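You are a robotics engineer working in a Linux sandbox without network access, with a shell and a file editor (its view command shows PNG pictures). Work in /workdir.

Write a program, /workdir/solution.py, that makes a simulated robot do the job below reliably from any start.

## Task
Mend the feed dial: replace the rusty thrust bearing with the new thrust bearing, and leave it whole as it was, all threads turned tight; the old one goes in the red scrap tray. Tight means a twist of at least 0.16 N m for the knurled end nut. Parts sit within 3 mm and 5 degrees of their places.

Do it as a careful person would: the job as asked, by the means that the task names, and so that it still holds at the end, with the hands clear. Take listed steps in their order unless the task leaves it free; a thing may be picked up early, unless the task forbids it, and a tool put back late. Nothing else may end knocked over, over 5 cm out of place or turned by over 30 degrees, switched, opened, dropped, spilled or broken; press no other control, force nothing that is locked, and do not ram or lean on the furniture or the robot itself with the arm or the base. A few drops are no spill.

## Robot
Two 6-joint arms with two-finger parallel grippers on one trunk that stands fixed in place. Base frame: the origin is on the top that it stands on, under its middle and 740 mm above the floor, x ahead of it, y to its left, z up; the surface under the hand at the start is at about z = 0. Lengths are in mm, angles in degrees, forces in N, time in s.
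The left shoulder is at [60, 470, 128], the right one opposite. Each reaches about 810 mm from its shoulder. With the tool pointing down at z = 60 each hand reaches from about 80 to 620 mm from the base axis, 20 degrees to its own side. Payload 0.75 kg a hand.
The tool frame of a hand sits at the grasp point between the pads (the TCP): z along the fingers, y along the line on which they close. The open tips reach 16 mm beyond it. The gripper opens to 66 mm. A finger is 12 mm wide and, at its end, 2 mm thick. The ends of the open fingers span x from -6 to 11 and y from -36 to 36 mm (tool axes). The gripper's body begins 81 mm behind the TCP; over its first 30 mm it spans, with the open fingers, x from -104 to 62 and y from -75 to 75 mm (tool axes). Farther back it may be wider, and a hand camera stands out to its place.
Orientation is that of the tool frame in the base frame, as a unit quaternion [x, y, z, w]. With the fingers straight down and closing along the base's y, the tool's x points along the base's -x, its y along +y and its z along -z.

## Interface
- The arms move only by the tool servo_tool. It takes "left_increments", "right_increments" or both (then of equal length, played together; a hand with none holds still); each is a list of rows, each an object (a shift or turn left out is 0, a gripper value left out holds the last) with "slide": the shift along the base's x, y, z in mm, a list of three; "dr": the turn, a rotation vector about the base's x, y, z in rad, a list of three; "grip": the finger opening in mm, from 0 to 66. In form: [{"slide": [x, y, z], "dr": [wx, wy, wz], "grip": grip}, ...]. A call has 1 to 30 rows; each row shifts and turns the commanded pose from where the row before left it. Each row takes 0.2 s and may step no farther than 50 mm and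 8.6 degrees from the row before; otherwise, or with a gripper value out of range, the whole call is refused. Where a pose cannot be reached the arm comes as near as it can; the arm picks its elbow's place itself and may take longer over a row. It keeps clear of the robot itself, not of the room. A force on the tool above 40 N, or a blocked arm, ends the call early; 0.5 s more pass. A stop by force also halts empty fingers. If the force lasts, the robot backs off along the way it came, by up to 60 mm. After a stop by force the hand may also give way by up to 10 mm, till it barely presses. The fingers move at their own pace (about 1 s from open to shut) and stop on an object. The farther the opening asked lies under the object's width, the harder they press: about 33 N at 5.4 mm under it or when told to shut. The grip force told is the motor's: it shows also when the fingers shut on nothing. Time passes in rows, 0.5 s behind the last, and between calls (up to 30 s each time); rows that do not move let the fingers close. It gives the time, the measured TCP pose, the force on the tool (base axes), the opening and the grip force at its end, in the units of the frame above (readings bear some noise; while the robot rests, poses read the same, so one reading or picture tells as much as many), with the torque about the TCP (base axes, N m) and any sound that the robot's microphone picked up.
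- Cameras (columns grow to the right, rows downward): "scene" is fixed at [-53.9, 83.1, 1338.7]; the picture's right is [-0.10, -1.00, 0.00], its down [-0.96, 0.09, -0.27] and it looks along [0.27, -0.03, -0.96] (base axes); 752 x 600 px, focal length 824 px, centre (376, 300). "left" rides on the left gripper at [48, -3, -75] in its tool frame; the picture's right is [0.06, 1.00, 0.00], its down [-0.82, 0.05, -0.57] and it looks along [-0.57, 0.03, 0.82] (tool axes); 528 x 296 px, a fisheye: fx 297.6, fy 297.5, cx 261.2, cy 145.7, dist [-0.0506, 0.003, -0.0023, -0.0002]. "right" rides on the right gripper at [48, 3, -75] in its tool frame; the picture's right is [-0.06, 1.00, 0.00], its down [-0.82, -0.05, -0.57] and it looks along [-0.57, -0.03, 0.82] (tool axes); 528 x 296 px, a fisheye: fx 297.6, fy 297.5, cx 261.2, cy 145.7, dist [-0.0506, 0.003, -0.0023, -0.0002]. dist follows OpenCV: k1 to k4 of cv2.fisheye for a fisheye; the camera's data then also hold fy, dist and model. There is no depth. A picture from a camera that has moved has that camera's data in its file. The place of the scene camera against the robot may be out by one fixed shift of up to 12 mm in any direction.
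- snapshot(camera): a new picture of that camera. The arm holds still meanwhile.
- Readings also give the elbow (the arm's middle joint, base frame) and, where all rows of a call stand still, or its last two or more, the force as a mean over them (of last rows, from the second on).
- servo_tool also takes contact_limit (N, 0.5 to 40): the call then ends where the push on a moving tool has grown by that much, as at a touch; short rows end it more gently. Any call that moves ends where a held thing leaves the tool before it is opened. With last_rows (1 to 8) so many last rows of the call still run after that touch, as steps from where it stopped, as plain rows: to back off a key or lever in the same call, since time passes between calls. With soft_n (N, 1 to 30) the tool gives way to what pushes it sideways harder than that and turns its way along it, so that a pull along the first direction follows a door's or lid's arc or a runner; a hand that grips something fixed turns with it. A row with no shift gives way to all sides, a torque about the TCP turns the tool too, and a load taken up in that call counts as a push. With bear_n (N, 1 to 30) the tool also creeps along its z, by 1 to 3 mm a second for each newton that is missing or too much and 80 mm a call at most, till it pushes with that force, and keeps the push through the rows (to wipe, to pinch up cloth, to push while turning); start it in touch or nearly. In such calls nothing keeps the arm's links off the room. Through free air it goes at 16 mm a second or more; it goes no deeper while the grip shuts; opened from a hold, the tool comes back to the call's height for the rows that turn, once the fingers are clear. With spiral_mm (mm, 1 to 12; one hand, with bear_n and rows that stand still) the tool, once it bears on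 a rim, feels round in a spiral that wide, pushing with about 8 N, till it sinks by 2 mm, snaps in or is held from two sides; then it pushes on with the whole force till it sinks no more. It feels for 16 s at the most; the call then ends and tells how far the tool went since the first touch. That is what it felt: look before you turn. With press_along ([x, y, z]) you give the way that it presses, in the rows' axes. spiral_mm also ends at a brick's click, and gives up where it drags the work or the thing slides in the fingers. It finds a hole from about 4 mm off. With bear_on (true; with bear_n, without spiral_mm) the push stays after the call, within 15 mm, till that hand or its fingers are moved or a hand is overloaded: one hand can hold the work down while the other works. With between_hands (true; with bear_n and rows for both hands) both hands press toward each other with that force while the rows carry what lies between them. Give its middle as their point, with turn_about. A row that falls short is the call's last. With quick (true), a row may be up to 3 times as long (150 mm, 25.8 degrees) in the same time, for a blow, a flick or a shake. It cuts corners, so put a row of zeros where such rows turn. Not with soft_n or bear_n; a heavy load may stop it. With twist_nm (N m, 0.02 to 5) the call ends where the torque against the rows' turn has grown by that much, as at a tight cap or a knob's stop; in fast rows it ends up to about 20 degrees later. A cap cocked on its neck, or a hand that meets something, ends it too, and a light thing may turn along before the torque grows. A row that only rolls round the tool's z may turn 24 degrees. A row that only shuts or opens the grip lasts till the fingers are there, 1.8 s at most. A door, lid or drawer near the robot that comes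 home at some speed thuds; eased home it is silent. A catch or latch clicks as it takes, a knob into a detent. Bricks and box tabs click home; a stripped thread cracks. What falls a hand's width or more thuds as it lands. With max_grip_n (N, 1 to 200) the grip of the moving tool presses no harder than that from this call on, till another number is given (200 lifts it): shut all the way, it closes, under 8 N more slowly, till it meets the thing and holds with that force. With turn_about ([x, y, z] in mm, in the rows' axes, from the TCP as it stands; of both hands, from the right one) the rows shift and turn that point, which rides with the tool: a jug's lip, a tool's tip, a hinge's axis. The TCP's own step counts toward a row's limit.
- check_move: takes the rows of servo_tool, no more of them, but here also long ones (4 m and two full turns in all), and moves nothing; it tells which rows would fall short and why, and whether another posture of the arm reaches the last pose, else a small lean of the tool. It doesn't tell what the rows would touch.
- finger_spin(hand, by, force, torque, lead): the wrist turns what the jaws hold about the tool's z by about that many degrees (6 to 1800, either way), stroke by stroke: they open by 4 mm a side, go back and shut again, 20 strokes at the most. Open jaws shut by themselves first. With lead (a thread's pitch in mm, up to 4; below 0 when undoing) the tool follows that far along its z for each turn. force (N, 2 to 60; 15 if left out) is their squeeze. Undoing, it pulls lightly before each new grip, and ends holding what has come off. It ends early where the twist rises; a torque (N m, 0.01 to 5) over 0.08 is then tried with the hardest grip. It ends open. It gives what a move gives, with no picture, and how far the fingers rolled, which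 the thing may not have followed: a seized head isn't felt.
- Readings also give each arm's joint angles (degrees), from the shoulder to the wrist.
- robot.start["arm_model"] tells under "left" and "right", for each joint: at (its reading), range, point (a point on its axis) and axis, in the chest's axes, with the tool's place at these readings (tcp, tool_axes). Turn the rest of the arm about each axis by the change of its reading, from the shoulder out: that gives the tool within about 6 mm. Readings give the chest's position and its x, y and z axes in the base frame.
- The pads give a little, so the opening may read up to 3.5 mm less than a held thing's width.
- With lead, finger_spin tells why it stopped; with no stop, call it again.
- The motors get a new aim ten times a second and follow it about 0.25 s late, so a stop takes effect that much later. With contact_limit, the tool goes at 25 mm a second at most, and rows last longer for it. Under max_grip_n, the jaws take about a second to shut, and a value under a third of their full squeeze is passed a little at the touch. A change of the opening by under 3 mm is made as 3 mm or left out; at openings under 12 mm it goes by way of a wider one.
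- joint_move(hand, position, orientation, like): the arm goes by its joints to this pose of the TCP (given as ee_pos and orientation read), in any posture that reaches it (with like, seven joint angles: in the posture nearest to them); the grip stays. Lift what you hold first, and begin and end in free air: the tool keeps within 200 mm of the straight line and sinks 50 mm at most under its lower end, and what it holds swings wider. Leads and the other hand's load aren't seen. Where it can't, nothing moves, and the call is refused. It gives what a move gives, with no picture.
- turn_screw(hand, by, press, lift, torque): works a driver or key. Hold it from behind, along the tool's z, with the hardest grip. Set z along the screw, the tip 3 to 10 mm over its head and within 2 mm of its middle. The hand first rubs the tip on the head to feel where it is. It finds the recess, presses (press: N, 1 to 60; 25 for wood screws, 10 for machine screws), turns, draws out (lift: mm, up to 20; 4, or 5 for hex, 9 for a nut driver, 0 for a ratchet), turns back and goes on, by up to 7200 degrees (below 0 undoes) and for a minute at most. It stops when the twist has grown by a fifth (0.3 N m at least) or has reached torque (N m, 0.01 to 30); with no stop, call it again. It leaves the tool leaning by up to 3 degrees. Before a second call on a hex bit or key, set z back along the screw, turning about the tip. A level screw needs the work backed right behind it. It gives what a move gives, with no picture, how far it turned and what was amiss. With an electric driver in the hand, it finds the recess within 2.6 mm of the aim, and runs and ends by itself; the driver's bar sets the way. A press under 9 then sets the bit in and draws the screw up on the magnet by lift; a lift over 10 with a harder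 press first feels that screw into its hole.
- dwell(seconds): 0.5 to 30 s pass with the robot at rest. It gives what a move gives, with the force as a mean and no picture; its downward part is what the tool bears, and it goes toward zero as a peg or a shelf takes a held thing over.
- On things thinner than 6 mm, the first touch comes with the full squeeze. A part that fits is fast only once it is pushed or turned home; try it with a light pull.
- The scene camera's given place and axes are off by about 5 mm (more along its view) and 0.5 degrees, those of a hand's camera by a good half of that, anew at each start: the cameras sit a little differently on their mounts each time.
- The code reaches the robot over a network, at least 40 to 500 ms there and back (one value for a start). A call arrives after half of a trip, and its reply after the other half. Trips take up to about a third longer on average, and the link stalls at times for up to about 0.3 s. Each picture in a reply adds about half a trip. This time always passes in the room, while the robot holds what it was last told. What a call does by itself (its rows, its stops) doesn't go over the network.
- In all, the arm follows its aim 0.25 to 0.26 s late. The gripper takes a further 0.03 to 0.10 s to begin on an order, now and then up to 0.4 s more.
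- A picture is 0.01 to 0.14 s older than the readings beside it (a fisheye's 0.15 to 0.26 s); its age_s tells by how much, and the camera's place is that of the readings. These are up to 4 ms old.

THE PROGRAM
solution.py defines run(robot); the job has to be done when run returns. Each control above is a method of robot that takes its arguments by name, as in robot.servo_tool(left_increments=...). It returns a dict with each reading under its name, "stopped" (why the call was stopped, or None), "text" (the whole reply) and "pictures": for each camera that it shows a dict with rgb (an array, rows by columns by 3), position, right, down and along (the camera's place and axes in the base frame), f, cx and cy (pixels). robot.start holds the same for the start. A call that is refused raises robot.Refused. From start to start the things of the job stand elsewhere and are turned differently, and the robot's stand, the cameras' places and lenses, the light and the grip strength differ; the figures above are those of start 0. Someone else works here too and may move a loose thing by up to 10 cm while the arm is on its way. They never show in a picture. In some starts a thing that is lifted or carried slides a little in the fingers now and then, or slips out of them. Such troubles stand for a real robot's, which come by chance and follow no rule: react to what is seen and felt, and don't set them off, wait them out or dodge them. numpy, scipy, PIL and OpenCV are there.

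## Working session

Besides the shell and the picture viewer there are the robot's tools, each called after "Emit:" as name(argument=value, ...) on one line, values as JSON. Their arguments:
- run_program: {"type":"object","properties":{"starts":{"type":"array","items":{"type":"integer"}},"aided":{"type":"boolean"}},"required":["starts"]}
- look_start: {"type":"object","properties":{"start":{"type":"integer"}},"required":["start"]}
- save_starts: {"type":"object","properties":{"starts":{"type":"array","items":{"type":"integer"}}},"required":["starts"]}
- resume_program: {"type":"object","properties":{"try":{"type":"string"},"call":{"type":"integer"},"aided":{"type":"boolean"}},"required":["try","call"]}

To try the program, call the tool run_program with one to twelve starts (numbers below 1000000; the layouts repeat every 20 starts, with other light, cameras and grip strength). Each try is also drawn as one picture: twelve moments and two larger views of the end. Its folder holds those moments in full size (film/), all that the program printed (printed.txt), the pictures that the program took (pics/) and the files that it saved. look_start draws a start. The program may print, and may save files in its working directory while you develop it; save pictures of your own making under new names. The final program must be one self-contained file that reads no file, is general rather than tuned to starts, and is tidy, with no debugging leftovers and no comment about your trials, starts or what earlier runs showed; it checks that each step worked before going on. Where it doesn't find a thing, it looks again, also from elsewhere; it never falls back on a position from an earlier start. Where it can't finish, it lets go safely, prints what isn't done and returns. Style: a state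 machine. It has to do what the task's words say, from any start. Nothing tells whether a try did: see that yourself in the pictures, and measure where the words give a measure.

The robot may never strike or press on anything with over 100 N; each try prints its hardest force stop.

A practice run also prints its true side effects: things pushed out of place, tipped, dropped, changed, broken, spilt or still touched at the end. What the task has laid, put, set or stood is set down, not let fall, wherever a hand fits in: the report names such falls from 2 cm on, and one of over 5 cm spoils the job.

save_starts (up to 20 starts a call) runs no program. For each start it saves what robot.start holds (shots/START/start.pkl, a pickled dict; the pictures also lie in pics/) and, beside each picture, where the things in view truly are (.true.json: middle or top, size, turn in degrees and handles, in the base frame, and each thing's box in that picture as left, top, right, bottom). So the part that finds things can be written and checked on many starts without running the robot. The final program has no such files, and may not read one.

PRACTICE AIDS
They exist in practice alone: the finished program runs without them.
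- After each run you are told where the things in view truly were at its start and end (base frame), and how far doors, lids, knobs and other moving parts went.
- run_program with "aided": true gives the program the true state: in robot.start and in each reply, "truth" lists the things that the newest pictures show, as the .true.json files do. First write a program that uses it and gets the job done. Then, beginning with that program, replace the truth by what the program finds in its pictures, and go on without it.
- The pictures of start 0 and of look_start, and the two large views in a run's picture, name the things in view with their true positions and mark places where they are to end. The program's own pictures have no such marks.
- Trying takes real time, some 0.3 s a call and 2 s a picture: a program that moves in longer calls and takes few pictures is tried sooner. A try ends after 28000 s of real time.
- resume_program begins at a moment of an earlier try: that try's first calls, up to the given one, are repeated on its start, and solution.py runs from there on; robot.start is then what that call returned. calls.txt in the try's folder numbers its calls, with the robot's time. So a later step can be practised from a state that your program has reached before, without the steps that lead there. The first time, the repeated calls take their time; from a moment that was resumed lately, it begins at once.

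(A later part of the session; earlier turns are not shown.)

```bash
cd /workdir && cat src/80_job.py
```

```text
# ---------------------------------------------------------------------------
# The job, as a state machine
# ---------------------------------------------------------------------------
class State(Enum):
    SURVEY = auto()
    CHOOSE = auto()
    SEARCH = auto()
    UNSCREW = auto()
    PULL_OFF = auto()
    IDENTIFY = auto()
    PICK_UP = auto()
    PARK = auto()
    SCRAP = auto()
    PUT_ON = auto()
    TIGHTEN = auto()
    INSPECT = auto()
    FINISH = auto()
    RECOVER = auto()
    GIVE_UP = auto()
    DONE = auto()


class Job:
    """Each state is the method of its name, which returns the next state or raises a Setback."""

    STROKE = 300.0
    TWIST = 0.22

    def __init__(self, robot):
        self.bench = Bench(robot)
        self.worker = self.arm = self.part = None
        self.tight = False
        self.inspected = True
        self.visits = Counter()

    def run(self, state=State.SURVEY):
        while state is not State.DONE:
            try:
                state = self.enter(state)
            except (Setback, self.bench.robot.Refused) as trouble:
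                print(f"{state.name}: {trouble}")
                state = {State.GIVE_UP: State.DONE, State.RECOVER: State.CHOOSE}.get(state, State.RECOVER)

    def enter(self, state):
        self.visits[state, self.part] += 1
        if self.visits[state, self.part] > (50 if state is State.CHOOSE else 10):
            return State.GIVE_UP
        return getattr(self, state.name.lower())()

    # -- deciding -----------------------------------------------------------
    def survey(self):
        """Find the dial, and choose the arm that works on it."""
        bench = self.bench
        if not any(bench.find_dial(picture) for picture in bench.overviews()):
            raise Setback("the dial is not to be seen")
        top = bench.belief.dial @ bench.nut.seat @ bench.nut.grasp(0)
        self.worker = self.arm = bench.use(max(bench.arms, key=lambda arm: arm.chain.slack(top)))
        bench.crank.seat = bench.crank.on_dial.copy()
        return State.SEARCH

    def search(self):
        """Look for whatever is missing from one place after another, till there is a good lead to it."""
        bench = self.bench
        for part in bench.lost:
            bench.find_on_spindle(self.worker, part)
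        if not bench.lost and bench.tray is not None:
            return State.CHOOSE
        best = dict.fromkeys(bench.lost, Lead(np.inf, None))
        for picture in bench.overviews([part.left_at[:3, 3] for part in best if part.left_at is not None]):
            bench.table.add(picture)
            bench.tray = next((tray for tray in (find_tray(picture), bench.tray) if tray is not None), None)
            for part in best:
                best[part] = min([best[part], *bench.leads(picture, part)], key=lambda lead: lead.doubt)
            if bench.tray is not None and all(lead.doubt < Lead.WEAK for lead in best.values()):
                break
        for part, lead in best.items():
            if lead.pose is not None:
                bench.presume(part, lead.pose)
        unseen = [part.name for part in bench.lost] + ["tray"] * (bench.tray is None)
        if unseen:
            raise Setback("not found: " + ", ".join(unseen))
        return State.CHOOSE

    def choose(self):
        """The next step follows from where the parts are."""
        bench = self.bench
        if self.worker is None:
            return State.SURVEY
        if bench.tray is None or bench.lost:
            return State.SEARCH
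        if self.arm.load:
            self.part = self.arm.load
            upright_enough = not self.part.pitch and lean_of(self.part.in_hand) < (25 if self.part is bench.old else 5)
            well_held = upright_enough and self.arm.mishaps < 2
            if not (well_held and self.part is self.due() and self.arm is self.taker(self.part)):
                return State.PARK
            return State.SCRAP if self.part is bench.old else State.PUT_ON
        for self.part in bench.at(Where.TABLE, Where.TRAY):
            if not self.part.identified:
                return State.IDENTIFY
        self.part = bench.stack[-1] if bench.stack else None
        if not self.inspected and (self.amiss() or self.tight):
            return State.INSPECT
        if self.amiss():
            return State.UNSCREW if self.part is bench.nut else State.PULL_OFF
        if self.due():
            self.part = self.due()
            return State.PICK_UP
        return State.FINISH if self.tight else State.TIGHTEN

    def amiss(self):
        """Whether the stack holds the rusty bearing, or a part that is worth putting on anew."""
        bench = self.bench
        return any(part is bench.old or not part.seated and self.visits[State.PULL_OFF, part] < 4
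                   for part in bench.stack if part is not bench.nut)

    def due(self):
        """The part that is next to go to its final place, unless more has to come off first."""
        bench = self.bench
        if self.amiss():
            return None
        if bench.old.where is not Where.TRAY:
            return bench.old
        return next((part for part in bench.parts[1:] if part not in bench.stack), None)

    def taker(self, part):
        """The arm that can bring a part to its final place."""
        bench = self.bench
        if part is not bench.old or bench.tray is None:
            return self.worker
        pose = bench.tray @ part.grasp(0)
        return max(bench.arms, key=lambda arm: min(arm.chain.slack(pose), 15 + (arm is self.worker)))

    def cheapest(self, options, costs):
        if not np.isfinite(costs).any():
            raise Setback(f"no way to handle the {self.part.name} is within reach")
        return options[int(np.argmin(costs))]

    def placing(self, places, yaws, attitude=frame(), pitch=0):
        """The pose for the load, among some places and yaws, that is the easiest to bring it to."""
        bench, arm, part = self.bench, self.arm, self.part
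        poses = [upright(place, yaw) @ attitude for place in places for yaw in yaws]
        costs = bench.awkwardness(arm, [pose @ inverse(part.in_hand) for pose in poses], part.opening, poses[0])
        costs += np.arange(len(poses)) // len(yaws)
        if pitch:  # it will have to be taken up and turned further
            best = np.argsort(costs)[:24]
            poses = [poses[index] for index in best]
            costs = costs[best] + [min(bench.ways_to_take(arm, part, *part.at_rest(pose, 0))[1]) for pose in poses]
        return self.cheapest(poses, costs)

    # -- on the spindle -----------------------------------------------------
    def approach(self):
        """Bring the worker's open fingers round the top part of the stack."""
        bench, part = self.bench, self.part
        arm = self.arm = bench.use(self.worker)
        pose, grasps = bench.pose_of(part), part.grasps()
        grasp = self.cheapest(grasps, bench.awkwardness(arm, [pose @ each for each in grasps], part.opening, pose))
        arm.grip(part.opening)
        arm.travel(bench.view(arm, pose[:3, 3], arm.winding(pose @ grasp)))
        picture = arm.look()
        if not bench.sight_dial(picture):
            bench.calibrate(arm)
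        elif not bench.sight_on_dial(picture, part, 1.5 * (part is bench.nut)):
            raise bench.missing(part, "on the spindle")
        goal = bench.pose_of(part) @ grasp
        above = shifted(goal, EZ * max(25, SPINDLE_TOP + 22 - goal[2, 3]))
        arm.travel(above)
        if part is bench.nut:
            arm.grip(2 * part.radius + 10)
            arm.fix_aim()
        arm.settle(above, 1.2)
        if not arm.creep(goal, 15):
            raise Setback(f"the fingers do not get round the {part.name}")
        if part is not bench.nut:
            arm.settle(goal)

    def take_nut(self, winding):
        """Let go of the nut, wind the wrist back, measure the nut's height and grip it anew."""
        bench, arm, nut = self.bench, self.arm, self.bench.nut
        arm.grip(2 * nut.radius + 9)
        if apart(arm.pose, bench.belief.dial) > 8:
            raise Setback("the hand has slipped off the nut")
        arm.rise((bench.pose_of(nut) @ nut.grasp(0))[2, 3] + 9)
        arm.roll(arm.winding(arm.pose) - winding, 24)
        bench.sight_on_dial(arm.look(), nut, 0.8)
        nut.on_dial = frame(nut.on_dial[:3, 3])
        arm.settle(bench.pose_of(nut) @ nut.grasp(arm.yaw - yaw_of(bench.belief.dial)), 0.9)
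        arm.grip(0)
        if not nut.fills(arm.width):
            raise bench.missing(nut, "between the fingers")

    def turn_nut(self, degrees, step, twist):
        """Turn the nut, near the thread's end with a light push the way it goes; False where it resists."""
        arm, nut = self.arm, self.bench.nut
        before, yaw, rise = arm.pose, arm.winding(arm.pose), nut.on_dial[2, 3] - nut.seat[2, 3]
        push = dict(bear_n=3, press_along=[0, 0, -int(np.sign(degrees))]) if rise > THREAD_LENGTH - 2.5 else {}
        whole = arm.roll(degrees, step, twist_nm=twist, **push)
        if push and whole and degrees > 0:
            arm.strain = -arm.PRELOAD * EZ
        rise += PITCH * (arm.winding(arm.pose) - yaw) / 360
        nut.on_dial = shifted(nut.seat, EZ * np.clip(rise, 0, THREAD_LENGTH))
        return whole and nut.fills(arm.width) and apart(arm.pose, before) < 4

    def unscrew(self):
        """Turn the nut back under a light pull till it rises with the hand."""
        self.approach()
        bench, arm, nut = self.bench, self.arm, self.bench.nut
        jammed = self.tight = False
        for _ in range(16):
            self.take_nut(-self.STROKE / 2 + 25 * jammed)
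            in_hand, height = inverse(arm.pose) @ bench.pose_of(nut), arm.pose[2, 3]
            if jammed:
                self.turn_nut(25, 8, self.TWIST)
            for share in (0.1, 0.45, 0.45):
                turned = self.turn_nut(-share * self.STROKE, 14, 1.0 if nut.seated else self.TWIST)
                if arm.pose[2, 3] > height + 5 and arm.push > -13 and nut.fills(arm.width) and not nut.seated:
                    arm.seize(nut, arm.pose @ in_hand)
                    return self.lift_off()
                jammed = not turned and not nut.seated
                if not turned:
                    break
        raise Setback("the nut does not come off")

    def tighten(self):
        """Run the nut down; it is tight once it has twice withstood the twist, the second time slowly."""
        self.approach()
        arm, nut = self.arm, self.bench.nut
        stops = 0
        for _ in range(16):
            self.take_nut(self.STROKE / 2)
            if stops and not nut.seated:
                print("The nut binds above its seat.")
                self.withdraw()
                return State.UNSCREW
            self.turn_nut(*((60, 3) if stops else (self.STROKE, 10)), self.TWIST)
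            stops = stops + 1 if "torque" in arm.stop else 0
            if stops == 2:
                self.tight, self.inspected = True, False
                self.withdraw()
                return State.CHOOSE
        raise Setback("the nut does not get tight")

    def withdraw(self):
        """Open the fingers a little and draw them up clear of the stack."""
        arm, part = self.arm, self.part
        if part.fills(arm.width):
            arm.grip(arm.width + 10)
        if not arm.rise(max(SPINDLE_TOP, part.on_dial[2, 3] + part.height) + 23):
            raise Setback("the hand is caught on the dial")

    def lift_off(self):
        """Draw the load up the spindle till it is clear of it; if it sticks, put it back."""
        arm, part, start = self.arm, self.part, self.arm.pose
        if not arm.rise(start[2, 3] + SPINDLE_TOP + 8 - arm.foot, 12):
            arm.creep(start, 8, play=0.5)
            arm.release(Where.SPINDLE)
            raise Setback(f"the {part.name} sticks on the spindle")
        return State.CHOOSE

    def pull_off(self):
        self.approach()
        self.arm.seize(self.part, self.bench.pose_of(self.part))
        return self.lift_off()

    def put_on(self):
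        """Thread the load on the spindle, and let it go on its seat."""
        bench, arm, part = self.bench, self.bench.use(self.arm), self.part
        seat = bench.belief.dial @ part.seat
        yaws = [yaw_of(seat)] if part.keeps_yaw else range(0, 360, 15)
        yaw = yaw_of(self.placing([(*seat[:2, 3], SPINDLE_TOP + 4)], yaws))

        def hand_at(foot):
            return upright(bench.belief.dial[:3, 3] + foot * EZ, yaw) @ inverse(part.in_hand)

        seen = 0
        for side in (50, -50):
            hand = hand_at(SPINDLE_TOP)
            arm.travel(arm.over(shifted(hand, side * hand[:3, 1])))
            seen += bench.sight_dial(arm.look(), bench.stack)
        if not seen:
            bench.calibrate(arm)
        if lean_of(part.in_hand) > 5:
            return State.CHOOSE
        arm.travel(hand_at(SPINDLE_TOP + 14))
        arm.settle(hand_at(SPINDLE_TOP + 10), 1.0)
        bench.sight_dial(arm.look(), bench.stack)
        arm.settle(hand_at(SPINDLE_TOP + 5), 0.4)
        level, leeway = (seat[2, 3] + THREAD_LENGTH, 3) if part is bench.nut else (seat[2, 3], 7)
        for foot, stride, play in ((SHOULDER + 4, 4, 0), (SHOULDER - 6, 4, 0.3), (0, 10, 0.6)):
            foot = max(foot, level - 0.5)
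            while arm.foot > foot + 1 and not arm.creep(hand_at(foot), stride, play) and arm.foot > level + leeway:
                if not arm.feel_for_hole():
                    bench.distrust(arm)
                    raise Setback(f"the {part.name} does not go down the spindle")
            if apart(arm.pose @ part.in_hand, bench.belief.dial) > 6:
                bench.distrust(arm)
                raise Setback(f"the {part.name} has missed the spindle")
            if arm.foot < level + leeway:
                break
        part.on_dial = upright(level * EZ, yaw_of(inverse(bench.belief.dial) @ arm.release(Where.LOST)))
        self.inspected = False
        self.withdraw()
        if not bench.sight_on_dial(arm.look(), part, 2.0):
            raise bench.missing(part, "on its seat")
        part.where = Where.SPINDLE
        return State.CHOOSE

    # -- on the table -------------------------------------------------------
    def identify(self):
        """Look from close by at a part that has been found or turned, till two views agree on how it lies."""
        bench, part = self.bench, self.part
        lead, seen = part.on_table, []
        for picture in bench.close_views(part):
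            if bench.find_close(picture, part):
                if any(unlike(pose, part.on_table) < 18 for pose in seen):
                    part.identified, part.false_leads = True, []
                    return State.CHOOSE
                seen.append(part.on_table)
        part.false_leads.append(lead)
        raise bench.missing(part, "from close by")

    def pick_up(self):
        bench, part = self.bench, self.part
        taker = self.taker(part)
        options, costs = [], []
        for arm in bench.arms:
            grasps, cost = bench.ways_to_take(arm, part, part.on_table, part.pitch)
            if part.keeps_yaw and arm is taker and not part.pitch:
                seat = bench.belief.dial @ part.seat
                cost += np.minimum(bench.awkwardness(arm, [seat @ grasp for grasp in grasps], part.opening, seat), 50)
            options += [(arm, grasp) for grasp in grasps]
            costs += list(cost + 15 * (arm is not taker))
        arm, grasp = self.cheapest(options, costs)
        self.arm = bench.use(arm)
        arm.grip(part.opening)
        arm.travel(part.on_table @ grasp @ frame(-50 * EZ))
        for back, off in ((22, 6), (0, 2), (0, 1)):
            if not bench.sight_on_table(arm.look(), part, off):
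                raise bench.missing(part, "where it was")
            goal = part.on_table @ grasp @ frame(-back * EZ)
            if arm.creep(goal, 15):
                arm.settle(goal, 1.0)
            elif arm.pose[2, 3] < goal[2, 3] + 4:  # the tips are on the table
                arm.rise(arm.pose[2, 3] + 2.5)
                break
            else:
                raise Setback(f"the fingers do not get round the {part.name}")
        arm.seize(part, part.on_table)
        bench.table.free |= bench.table.within(part.on_table[:3, 3], part.span + 8)
        arm.move(arm.drawn_in(shifted(arm.pose, 30 * EZ), 8), step=10)
        return State.CHOOSE

    def set_down(self, pose, floor, where):
        """Lower the load to a pose, let it go and rise."""
        bench, arm, part = self.bench, self.arm, self.part
        plain = not part.pitch and lean_of(part.in_hand) < 25
        above = shifted(pose @ inverse(part.in_hand), 25 * EZ)
        arm.move(above, step=10)
        arm.settle(above, 2)
        arm.creep(pose @ inverse(part.in_hand), 8, play=2)
        if arm.foot > pose[2, 3] + (5 if plain else 15):
            bench.table.free &= ~bench.table.within(pose[:3, 3], 40)
            raise Setback(f"something is in the way under the {part.name}")
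        part.lay(arm.release(where), floor)
        part.identified = plain
        arm.move(arm.drawn_in(shifted(arm.pose, 45 * EZ), 8), step=10)

    def park(self):
        """Put the load down on the table, as near to standing as the grasp allows."""
        bench, arm, part = self.bench, self.arm, self.part
        places = [(*place, 0) for place in bench.parking_places(part, arm, self.taker(part))]
        if not places:
            raise Setback(f"there is no room for the {part.name}")
        pose = self.placing(places, range(0, 360, 20), *part.attitude(part.in_hand))
        arm.travel(shifted(pose @ inverse(part.in_hand), 60 * EZ))
        arm.look()
        self.set_down(pose, 0.0, Where.TABLE)
        if part.identified and not bench.sight_on_table(arm.look(), part, 3):
            raise bench.missing(part, "where it was put")
        return State.CHOOSE

    def scrap(self):
        bench, arm, part = self.bench, self.arm, self.part
        pose = self.placing([(*bench.tray[:2, 3], TRAY_FLOOR)], range(0, 360, 15))
        arm.travel(shifted(pose @ inverse(part.in_hand), 60 * EZ))
        if not bench.sight_tray(arm.look()):
            raise Setback("the tray is not where it was")
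        self.set_down(upright((*bench.tray[:2, 3], TRAY_FLOOR), yaw_of(pose)), TRAY_FLOOR, Where.TRAY)
        picture = arm.look()
        if not bench.sight_on_table(picture, part, 3):
            raise bench.missing(part, "where it was put")
        ground = colours_round(picture, part.on_table, part.radius + 9)
        if is_red(ground).sum() <= len(ground) / 2:
            bench.tray = None
            raise bench.missing(part, "in the tray")
        return State.CHOOSE

    # -- ending -------------------------------------------------------------
    def inspect(self):
        """Measure from three sides how the stack sits."""
        bench = self.bench
        self.worker.calibrated = False
        bench.use(self.worker)
        self.inspected = True
        self.tight &= bench.nut in bench.stack and bench.nut.seated
        return State.CHOOSE

    def finish(self):
        for arm in self.bench.arms:
            arm.rest()
        print("The feed dial has its new bearing, the nut is tight, and the old bearing is in the tray.")
        return State.DONE

    def recover(self):
        """Open empty fingers and rise clear of everything before the next try."""
        self.inspected = False
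        for arm in self.bench.arms:
            arm.mishaps += 1
            for attempt in range(4):
                if arm.pose[2, 3] > SPINDLE_TOP + 35:
                    break
                if arm.load and attempt == 2:
                    arm.release(Where.LOST)
                if not arm.load:
                    arm.grip(arm.width + 10)
                if not arm.rise(SPINDLE_TOP + 40, 12):
                    off = (arm.pose[:3, 3] - self.bench.belief.dial[:3, 3]) * (1, 1, 0)
                    free = -off if norm(off) < 30 else 15 * unit(off)
                    arm.move(shifted(arm.pose, free - arm.strain - 2 * EZ), step=5)
        return State.CHOOSE

    def give_up(self):
        """Say what is left to do, put down what is held, and draw the hands back."""
        bench = self.bench
        undone = [f"the {part.name} is not on the spindle" for part in bench.parts[1:] if part not in bench.stack]
        undone += ["the rusty bearing is not in the tray"] * (bench.old.where is not Where.TRAY)
        print("Not done: " + "; ".join(undone + ["the nut is not known to be tight"] * (not self.tight)))
        self.recover()
        for self.arm in bench.arms:
            arm, self.part = self.arm, self.arm.load
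            if arm.load:
                with suppress(Setback):
                    self.park()
            if arm.load:
                arm.creep(shifted(arm.pose, -arm.foot * EZ), 10, play=2)
                arm.release(Where.LOST)
            arm.rest()
        return State.DONE


def run(robot):
    Job(robot).run()
```

```bash
cd /workdir && cat src/75_bench.py src/70_table.py
```

```text
# ---------------------------------------------------------------------------
# The bench: finding the things on it, and choosing where the hands go
# ---------------------------------------------------------------------------
FIXED = spread(0.02, 0.01)


class Lead(namedtuple("Lead", "doubt pose")):
    """A place worth a close look for a lost part."""

    WEAK = 150


class Bench:
    def __init__(self, robot):
        self.robot, self.belief, self.table = robot, Belief(), Table()
        self.arms = [Arm(robot, side, self.belief) for side in ("left", "right")]
        self.old = Part("rusty bearing", BEARING, Finish.RUST, 70, (2.5, 9.5))
        self.new = Part("new bearing", BEARING, Finish.STEEL, 70, (2.5, 9.5))
        self.drum = Part("drum", DRUM, Finish.STEEL, 82, (2.5, 14), keeps_yaw=True)
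        self.ring = Part("lock ring", RING, Finish.BLACK, 104, (2.5, 9.5), keeps_yaw=True)
        self.crank = Part("crank", CRANK, Finish.STEEL, 116, (2.5, 11), keeps_yaw=True,
                          pitches=(90, -90), handle=((0, -50, 42), 14))
        self.nut = Part("end nut", NUT, Finish.BRASS, 135, (0.8, 13), pitches=(90, 180))
        self.parts = [self.old, self.new, self.drum, self.ring, self.crank, self.nut]
        self.new.where = Where.LOST
        self.tray = None

    def at(self, *places):
        return [part for part in self.parts if part.where in places]

    @property
    def stack(self):
        return self.at(Where.SPINDLE)

    @property
    def lost(self):
        return self.at(Where.LOST)

    def pose_of(self, part):
        return self.belief.dial @ part.on_dial if part.where is Where.SPINDLE else part.on_table

    def missing(self, part, where):
        part.on_table, part.where = self.pose_of(part), Where.LOST
        return Setback(f"the {part.name} is not seen {where}")

    # -- looking ------------------------------------------------------------
    def overviews(self, places=()):
        """Pictures from one place after another: of some given places first, then of the whole table."""
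        for place in places:
            arm = self.use(max(self.arms, key=lambda arm: arm.chain.slack(hand_pose(place, 0)) + 200 * arm.calibrated))
            yield arm.look_from(self.view(arm, place, 10, 70, 290))
        for arm in self.arms:
            arm.rest()
        yield self.belief.scene_picture(self.robot.snapshot(camera="scene")["pictures"]["scene"])
        for arm in sorted(self.arms, key=lambda arm: -arm.outward * self.belief.dial[1, 3]):
            for x, y, yaw in ((150, 190, 35), (170, 330, 10), (300, 300, 100), (150, 120, 0)):
                yield arm.look_from(hand_pose((x, y * arm.outward, 320), -yaw * arm.outward))
            arm.rest()

    def use(self, arm):
        """Clear the way for an arm, and make sure that its errors are known."""
        for other in self.arms:
            if other is not arm:
                other.rest()
        if not arm.calibrated:
            self.calibrate(arm)
        return arm

    def distrust(self, arm):
        """Have an arm's errors measured anew before its next use."""
        self.belief.loosen(arm.side)
        arm.calibrated = False

    def view(self, arm, middle, turn, back=70, height=Arm.CRUISE + 5):
        """A hand pose from which a place on the table is in view, some degrees off the arm's heading."""
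        yaw = arm.chain.heading(middle) + turn
        place = arm.drawn_in(hand_pose(carry(upright((*middle[:2], 0), yaw), (-back, 0, height)), yaw))[:3, 3]
        facing = np.degrees(np.arctan2(middle[1] - place[1], middle[0] - place[0]))
        return arm.drawn_in(hand_pose(place, facing + np.clip(wrap(yaw - facing), -20, 20)))

    def dial_views(self, arm):
        """Pictures in which the dial is made out, from one place after another."""
        for turn, back in ((10, 85), (-55, 75), (80, 65), (-20, 110), (45, 110), (10, 50)):
            picture = arm.look_from(self.view(arm, self.belief.dial[:3, 3], turn, back))
            if self.sight_dial(picture, [part for part in self.stack[:-1] if part.round]):
                yield picture

    def calibrate(self, arm):
        """Learn an arm's errors from three views of the dial; with an empty hand, also measure the stack."""
        poses = {part: [] for part in self.stack if not arm.load and (part is self.stack[-1] or not part.round)}
        views = 0
        for views, picture in enumerate(islice(self.dial_views(arm), 3), 1):
            for part in poses:
                if self.sight_on_dial(picture, part, 2.0 * (part is self.stack[-1]), sweep=180):
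                    poses[part].append(part.on_dial)
        if views < 3:
            raise Setback(f"the {arm.side} camera does not make out the dial")
        arm.calibrated = True
        for part, seen in poses.items():
            if seen:
                part.on_dial = min(seen, key=lambda pose: sum(unlike(pose, other) for other in seen))
            elif part is self.stack[-1]:
                raise self.missing(part, "on the spindle")

    def dial_shape(self, parts):
        return sum((part.shape.at(part.on_dial) for part in parts), BASE)

    def screens(self, parts):
        return [(part.shape, self.pose_of(part)) for part in parts]

    def sight_dial(self, picture, parts=()):
        """Learn from the dial's base, and from some parts on it, in a hand's picture."""
        belief, shape = self.belief, self.dial_shape(parts)
        screens = self.screens(part for part in self.stack if part not in parts)
        sight, doubt = belief.sight(picture, shape, belief.dial, FIXED, screens, on_dial=True), belief.doubt
        if sight.share < 0.7:
            belief.loosen(picture.side)
            wide = belief.sight(picture, shape, belief.dial, FIXED, screens, on_dial=True)
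            if wide.share > max(sight.share + 0.08, 0.6) and wide.count >= 110:
                sight = wide
            else:
                belief.doubt = doubt
        if not convincing(sight) or sight.count < 40:
            return False
        belief.learn(sight)
        self.table.add(picture)
        return True

    def sight_part(self, picture, part, guess, shifts, sweep, screens=(), on_dial=False, tilt=0.25):
        """The best sight of a part near a guess, over a sweep of yaws; None if there is no good one."""
        no_yaw = part.round and lean_of(guess) < 45
        doubt = spread(shifts, (tilt, tilt, 0.01 if no_yaw else 5))
        guesses = [nudged(guess, np.r_[0, 0, 0, np.radians(turn) * EZ])
                   for turn in ((0,) if no_yaw else range(-sweep, sweep + 1, 10))]
        sight = max((self.belief.sight(picture, part.shape, each, doubt, screens, on_dial) for each in guesses),
                    key=merit)
        return sight if convincing(sight) and (sight.share > 0.5 or not on_dial) else None

    def sight_on_dial(self, picture, part, rise=0.0, sweep=20):
        """Measure the yaw of a part on the spindle, and its height if that may be off by `rise`."""
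        dial = self.belief.dial
        screens = [(BASE, dial)] + self.screens(other for other in self.stack if other is not part)
        sight = self.sight_part(picture, part, dial @ part.on_dial, (0.4, 0.4, rise + 0.2), sweep, screens, True)
        if not sight and rise and part.on_dial[2, 3] > part.seat[2, 3] + 3:  # it may hang askew
            sight = self.sight_part(picture, part, dial @ part.on_dial, (2, 2, 3), sweep, screens, True, tilt=8)
        if sight and part is self.nut and is_yellow(part.face(picture, sight.pose)).sum() < 8:
            sight = None
        if sight:
            self.belief.learn(sight)
            seen = inverse(dial) @ sight.pose
            part.on_dial = upright((seen if rise else part.on_dial)[2, 3] * EZ, yaw_of(seen))
            if part.seated and part is not self.nut:
                part.on_dial[2, 3] = part.seat[2, 3]
        return sight is not None

    def sight_on_table(self, picture, part, off):
        sight = self.sight_part(picture, part, part.on_table, (off, off, 0.2), 10)
        if sight:
            self.belief.learn(sight)
            part.lay(sight.pose, part.floor)
        return sight is not None

    def sight_tray(self, picture):
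        sight = self.belief.sight(picture, TRAY, self.tray, spread((8, 8, 0.2), (0.2, 0.2, 4)))
        seen = sight.share > 0.6 and sight.count > 40
        self.tray = upright((*sight.pose[:2, 3], 0), yaw_of(sight.pose)) if seen else None
        return seen

    # -- finding ------------------------------------------------------------
    def find_dial(self, picture):
        shape = self.dial_shape(part for part in self.stack if part.round)
        doubt = spread((4, 4, 0.01), (0.01, 0.01, 8))
        guesses = likely_poses(picture, shape, Table.MIDDLE, 330, range(-90, 90, 12))
        best = max((self.belief.sight(picture, shape, guess, doubt) for guess in guesses), key=lambda s: s.share)
        if best.share < 0.62:
            return False
        self.belief["dial"][:] = (*best.pose[:2, 3], np.radians(yaw_of(best.pose)))
        self.belief.learn(self.belief.sight(picture, shape, self.belief.dial, FIXED, on_dial=True))
        self.table.add(picture)
        return True

    def find_on_spindle(self, arm, part):
        """Look whether a part that was lost over the stack, and belongs on top of it, is there."""
        top = max((below.seat[2, 3] + below.height for below in self.stack), default=FLANGE)
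        if abs(part.seat[2, 3] - top) > 1 or apart(part.on_table, self.belief.dial) > 30:
            return
        for picture in islice(self.dial_views(self.use(arm)), 3):
            for level in (top, top + THREAD_LENGTH if part is self.nut else SHOULDER):
                part.on_dial = upright(level * EZ, yaw_of(part.seat))
                if self.sight_on_dial(picture, part, 2.0, sweep=180):
                    part.where, part.pitch = Where.SPINDLE, 0
                    return

    def in_tray(self, pose):
        return self.tray is not None and np.all(abs((inverse(self.tray) @ pose)[:2, 3]) < TRAY_SIDES / 2 - 12)

    def floor_at(self, pose):
        on_plate = np.all(abs((inverse(self.belief.dial) @ pose)[:2, 3]) < PLATE_SIDES / 2)
        return PLATE_TOP if on_plate else TRAY_FLOOR * self.in_tray(pose)

    def occupied(self, picture):
        """The cells that the dial and the parts on the table cover in a picture."""
        table, dial, eye = self.table, self.belief.dial, picture.pose[:3, 3]
        plate = shifted(dial, (dial[:3, 3] - eye) * PLATE_TOP / eye[2])
        ground = np.pad(table.places.reshape(-1, 2), ((0, 0), (0, 1)))
        cells = [table.within(part.on_table[:3, 3], part.radius + 5) for part in self.at(Where.TABLE)]
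        cells += [table.inside(pose, PLATE_SIDES / 2 + 8) for pose in (dial, plate)]
        cells += [self.dial_shape(self.stack).at(dial).hides(ground, eye, 5).reshape(table.free.shape)]
        return np.any(cells, axis=0)

    def plausible(self, part, pose):
        """Whether a part may be at a place: no other thing's, and bare before the part fell."""
        taken = [self.belief.dial] + [other.on_table for other in self.at(Where.TABLE, Where.TRAY)]
        was_bare = self.table.free[self.table.within(pose[:3, 3], part.radius)].any() or self.floor_at(pose)
        return min(apart(pose, other) for other in taken) > 20 and (was_bare or part.left_at is None)

    def candidates(self, picture, part):
        """Places anywhere on the table where a part seems to stand, with bare ground round it."""
        table = self.table
        bare, shown = table.bare(picture)
        bare |= self.occupied(picture)
        yaws = (yaw_of(part.on_table),) if part.round else range(0, 360, 10)
        for guess in likely_poses(picture, part.shape, Table.MIDDLE, 380, yaws, 40):
            around = shown & table.within(guess[:3, 3], part.span + 30) & ~table.within(guess[:3, 3], part.span + 8)
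            clear = self.in_tray(guess) or (bare & around).sum() >= 0.4 * max(around.sum(), 10)
            if clear and self.plausible(part, guess):
                yield guess

    def sight_at_rest(self, picture, part, guess, off, sweep):
        screens = [(BASE + Shape(solids=[(0, 0, 22, FLANGE, SPINDLE_TOP)]), self.belief.dial)]
        sight = self.sight_part(picture, part, shifted(guess, self.floor_at(guess) * EZ), (off, off, 0.2), sweep,
                                screens + self.screens(self.stack))
        return sight if sight and sight.share > 0.42 and part.has_its_finish(picture, sight.pose) else None

    def presume(self, part, pose):
        """Take a part to lie at a pose, till a close look bears that out."""
        part.lay(pose, self.floor_at(pose))
        part.where = Where.TRAY if part is self.old and self.in_tray(pose) else Where.TABLE
        part.identified = False

    def leads(self, picture, part):
        """Where a picture suggests that a part is: things of its shape or, if it may have toppled, of its size."""
        guesses = islice(self.candidates(picture, part), 10)
        sights = [self.sight_at_rest(picture, part, guess, 3, 0) for guess in guesses]
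        leads = [(400 * (1 - sight.share) + surprise(sight), sight.pose) for sight in sights if sight]
        if part.left_at is not None:
            strays = self.table.specks(picture, self.occupied(picture), 3 * part.span + 15)
            leads += [(50 + apart(pose, part.left_at), pose) for pose in strays if self.plausible(part, pose)]
        return [Lead(doubt + Lead.WEAK * sum(apart(pose, vain) < 25 for vain in part.false_leads), pose)
                for doubt, pose in leads]

    def find_close(self, picture, part):
        """Make out from close by which way up a part lies."""
        place = upright((*part.on_table[:2, 3], 0), yaw_of(part.on_table))
        sights = [self.sight_at_rest(picture, part, place @ part.rest(pitch), 10, 180)
                  for pitch in part.possible_pitches]
        if any(sights):
            pose = max(filter(None, sights), key=lambda sight: merit(sight, 0.5)).pose
            self.presume(part, part.by_its_scale(picture, pose) if part is self.drum else pose)
        return any(sights)

    def close_views(self, part):
        """Pictures of a part on the table, from up to four sides; of the drum, from lower down."""
        middle, dial = np.r_[part.on_table[:2, 3], part.floor], self.dial_shape(self.stack).at(self.belief.dial)
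        slant = pitched(-20 * (part is self.drum))
        views = [hand_pose(middle, yaw) @ slant @ frame((0.6 * away, 0, -away))
                 for away in (85, 130, Arm.CRUISE) for yaw in range(0, 360, 20)]
        places = np.array([view[:3, 3] for view in views])
        costs = {}
        for arm in self.arms:
            hidden = np.array([dial.hides(middle[None], (view @ arm.mount)[:3, 3], 8)[0] for view in views])
            cost = self.awkwardness(arm, views, 66) + 0.1 * places[:, 2] + 30 * hidden + 5 * (not arm.calibrated)
            costs[arm] = np.where(cost < 100, cost, np.inf)
        arm = self.use(min(self.arms, key=lambda arm: np.sort(costs[arm])[4]))
        for index in best_apart(-costs[arm], unit((places - middle)[:, :2]), 4, 0.6):
            yield arm.look_from(views[index])

    # -- planning -----------------------------------------------------------
    def relief(self, target=None):
        """The heights on the table, leaving out what stands at the target itself."""
        table, dial = self.table, self.belief.dial
        standing = [(dial, BASE), (np.eye(4), table.POST)]
        standing += [(self.pose_of(part), part.shape) for part in self.at(Where.SPINDLE, Where.TABLE)]
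        things = [(table.inside(dial, PLATE_SIDES / 2 + 2), 18)]
        if self.tray is not None:
            whole = table.inside(self.tray, TRAY_SIDES / 2 + 4)
            things += [(whole, TRAY_FLOOR), (whole & ~table.inside(self.tray, TRAY_SIDES / 2 - 8), TRAY_RIM)]
        for pose, shape in standing:
            counts = target is None or apart(pose, target) > 10
            things += [(cells, height * counts) for cells, height in table.columns(shape, pose)]
        return table.relief(things)

    def awkwardness(self, arm, poses, width, target=None):
        """A cost for each of some hand poses; infinite where the arm does not reach it."""
        crowding = self.table.crowding(self.relief(target))
        return np.array([crowding(arm.underside(pose, width)) + abs(arm.winding(pose)) / 90 + 0.3 * lean_of(pose)
                         + max(0.0, 20 - arm.chain.slack(arm.wrist_for(pose))) / 3
                         if arm.reaches(pose) else np.inf for pose in poses])

    def ways_to_take(self, arm, part, pose, pitch):
        """The grasps of a part on the table, and their costs; those that do not help it to stand cost more."""
        grasps = part.grasps(TILTS, pitch)
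        costs = self.awkwardness(arm, [pose @ grasp for grasp in grasps], part.opening, pose)
        return grasps, costs + [0.4 * abs(part.attitude(inverse(grasp))[1]) + 8 * (lean_of(grasp) > 5)
                                for grasp in grasps]

    def parking_places(self, part, arm, taker):
        """Bare places where one arm can put a part down and the taker can fetch it."""
        places = self.table.places
        room = self.table.clearance(self.relief() > 0)
        from_dial = norm(places - self.belief.dial[:2, 3], axis=2)
        reach = {each: norm(places - each.chain.shoulder[:2], axis=2) for each in self.arms}
        shared = np.maximum(*reach.values()) < 590
        usable = (room > part.span + 18) & (from_dial > 120 + part.span) & (reach[arm] > 300) & (places[..., 0] > 90)
        usable &= np.maximum(reach[arm], reach[taker]) < 570
        cost = from_dial + 0.5 * np.maximum(reach[arm], reach[taker]) - 3 * np.minimum(room, part.span + 50)
        cost += 150 * (shared & (arm is taker))
        places = places.reshape(-1, 2)
        return places[best_apart(np.where(usable, -cost, -np.inf).ravel(), places, 5, 30)]


# ---------------------------------------------------------------------------
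# The table: where it is bare, how high things stand on it, and the tray
# ---------------------------------------------------------------------------
class Table:
    MIDDLE = np.array([320.0, 0.0])
    CELL = 4.0
    POST = Shape(solids=[(0, 0, 45, 0, 60), (0, 0, 32, 0, 600)])

    def __init__(self):
        self.places = self.MIDDLE + square_grid(440, self.CELL)
        self.free = np.zeros(self.places.shape[:2], bool)

    def within(self, middle, radius):
        return norm(self.places - middle[:2], axis=2) <= radius

    def inside(self, pose, half_sides):
        return np.all(abs((self.places - pose[:2, 3]) @ pose[:2, :2]) <= half_sides, axis=2)

    def bare(self, picture):
        """The cells in which a picture shows the table's green, and all that it shows."""
        colours, shown = picture.top_view(self.places, 0.0)
        redness = tint(colours)[..., 0]
        green = shown & (redness < -0.06) & (colours.sum(2) > 120)
        if green.sum() < 100:
            return np.zeros_like(shown), shown
        usual = np.median(colours[green & (redness < np.percentile(redness[green], 10) + 0.07)], axis=0)
        like = (norm(tint(colours) - tint(usual), axis=2) < 0.08) & (colours.sum(2) > 0.35 * usual.sum())
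        return shown & like, shown

    def add(self, picture):
        bare = self.bare(picture)[0].astype(np.uint8)
        self.free |= cv2.morphologyEx(cv2.medianBlur(bare, 3), cv2.MORPH_OPEN, np.ones((3, 3))) > 0

    def specks(self, picture, known, largest):
        """Poses of the small things that a picture shows with bare table, tray or known cells all round."""
        ground = known | self.bare(picture)[0] | is_red(picture.top_view(self.places, 0.0)[0])
        _, _, sizes, middles = cv2.connectedComponentsWithStats((~ground).astype(np.uint8))
        small = (sizes[:, 4] * self.CELL ** 2 > 200) & (sizes[:, 2:4].max(1) * self.CELL < largest)
        places, eye = self.places[0, 0] + self.CELL * middles[small], picture.pose[:3, 3]
        return [upright((*(place + (eye[:2] - place) * 10 / eye[2]), 0)) for place in places]

    def clearance(self, blocked):
        return self.CELL * cv2.distanceTransform((~blocked).astype(np.uint8), cv2.DIST_L2, 5)

    def relief(self, things):
        """Heights from (cells, height) of known things; all else may rise steeply from its rim."""
        known, heights = self.free.copy(), np.zeros(self.free.shape, np.float32)
        for cells, height in things:
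            known |= cells
            heights = np.maximum(heights, cells * np.float32(height))
        return np.maximum(heights, np.minimum(2.75 * self.clearance(known), 270))

    def columns(self, shape, pose):
        """The cells under each solid of a shape, with its height there."""
        lying = abs(pose[2, 2]) < 0.7
        return [(self.within(end, radius + 2), end[2] + radius * lying) for x, y, radius, foot, top in shape.solids
                for end in carry(pose, [(x, y, foot), (x, y, top)])]

    def crowding(self, heights):
        """A measure of how near some points come to the things on the table."""
        layers = []
        for margin, weight in ((4, 10.0), (12, 1.0), (24, 0.1)):
            size = 2 * int(margin / self.CELL) + 1
            kernel = cv2.getStructuringElement(cv2.MORPH_ELLIPSE, (size, size))
            layers.append((cv2.dilate(heights + np.float32(margin) * (heights > 0), kernel), weight))

        def measure(points):
            columns, rows = np.clip(np.rint((points[:, :2] - self.places[0, 0]) / self.CELL),
                                    0, len(heights) - 1).astype(int).T
            return sum(weight * np.sum(np.maximum(points[:, 2], 0) < layer[rows, columns]) for layer, weight in layers)
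        return measure


def find_tray(picture):
    """The pose of a red rectangle of the tray's size, or None."""
    cell = 2.0
    places = Table.MIDDLE + square_grid(440, cell)
    colours, shown = picture.top_view(places, 0.7 * TRAY_RIM)
    red = cv2.morphologyEx((is_red(colours) & shown).astype(np.uint8), cv2.MORPH_OPEN, np.ones((3, 3)))
    for contour in cv2.findContours(red, cv2.RETR_EXTERNAL, cv2.CHAIN_APPROX_SIMPLE)[0]:
        middle, sides, yaw = cv2.minAreaRect(contour)
        if np.all(abs(cell * np.sort(sides)[::-1] - TRAY_SIDES) < 18):
            return upright((*(places[0, 0] + cell * np.array(middle)), 0), yaw + 90 * (sides[0] < sides[1]))
    return None
```

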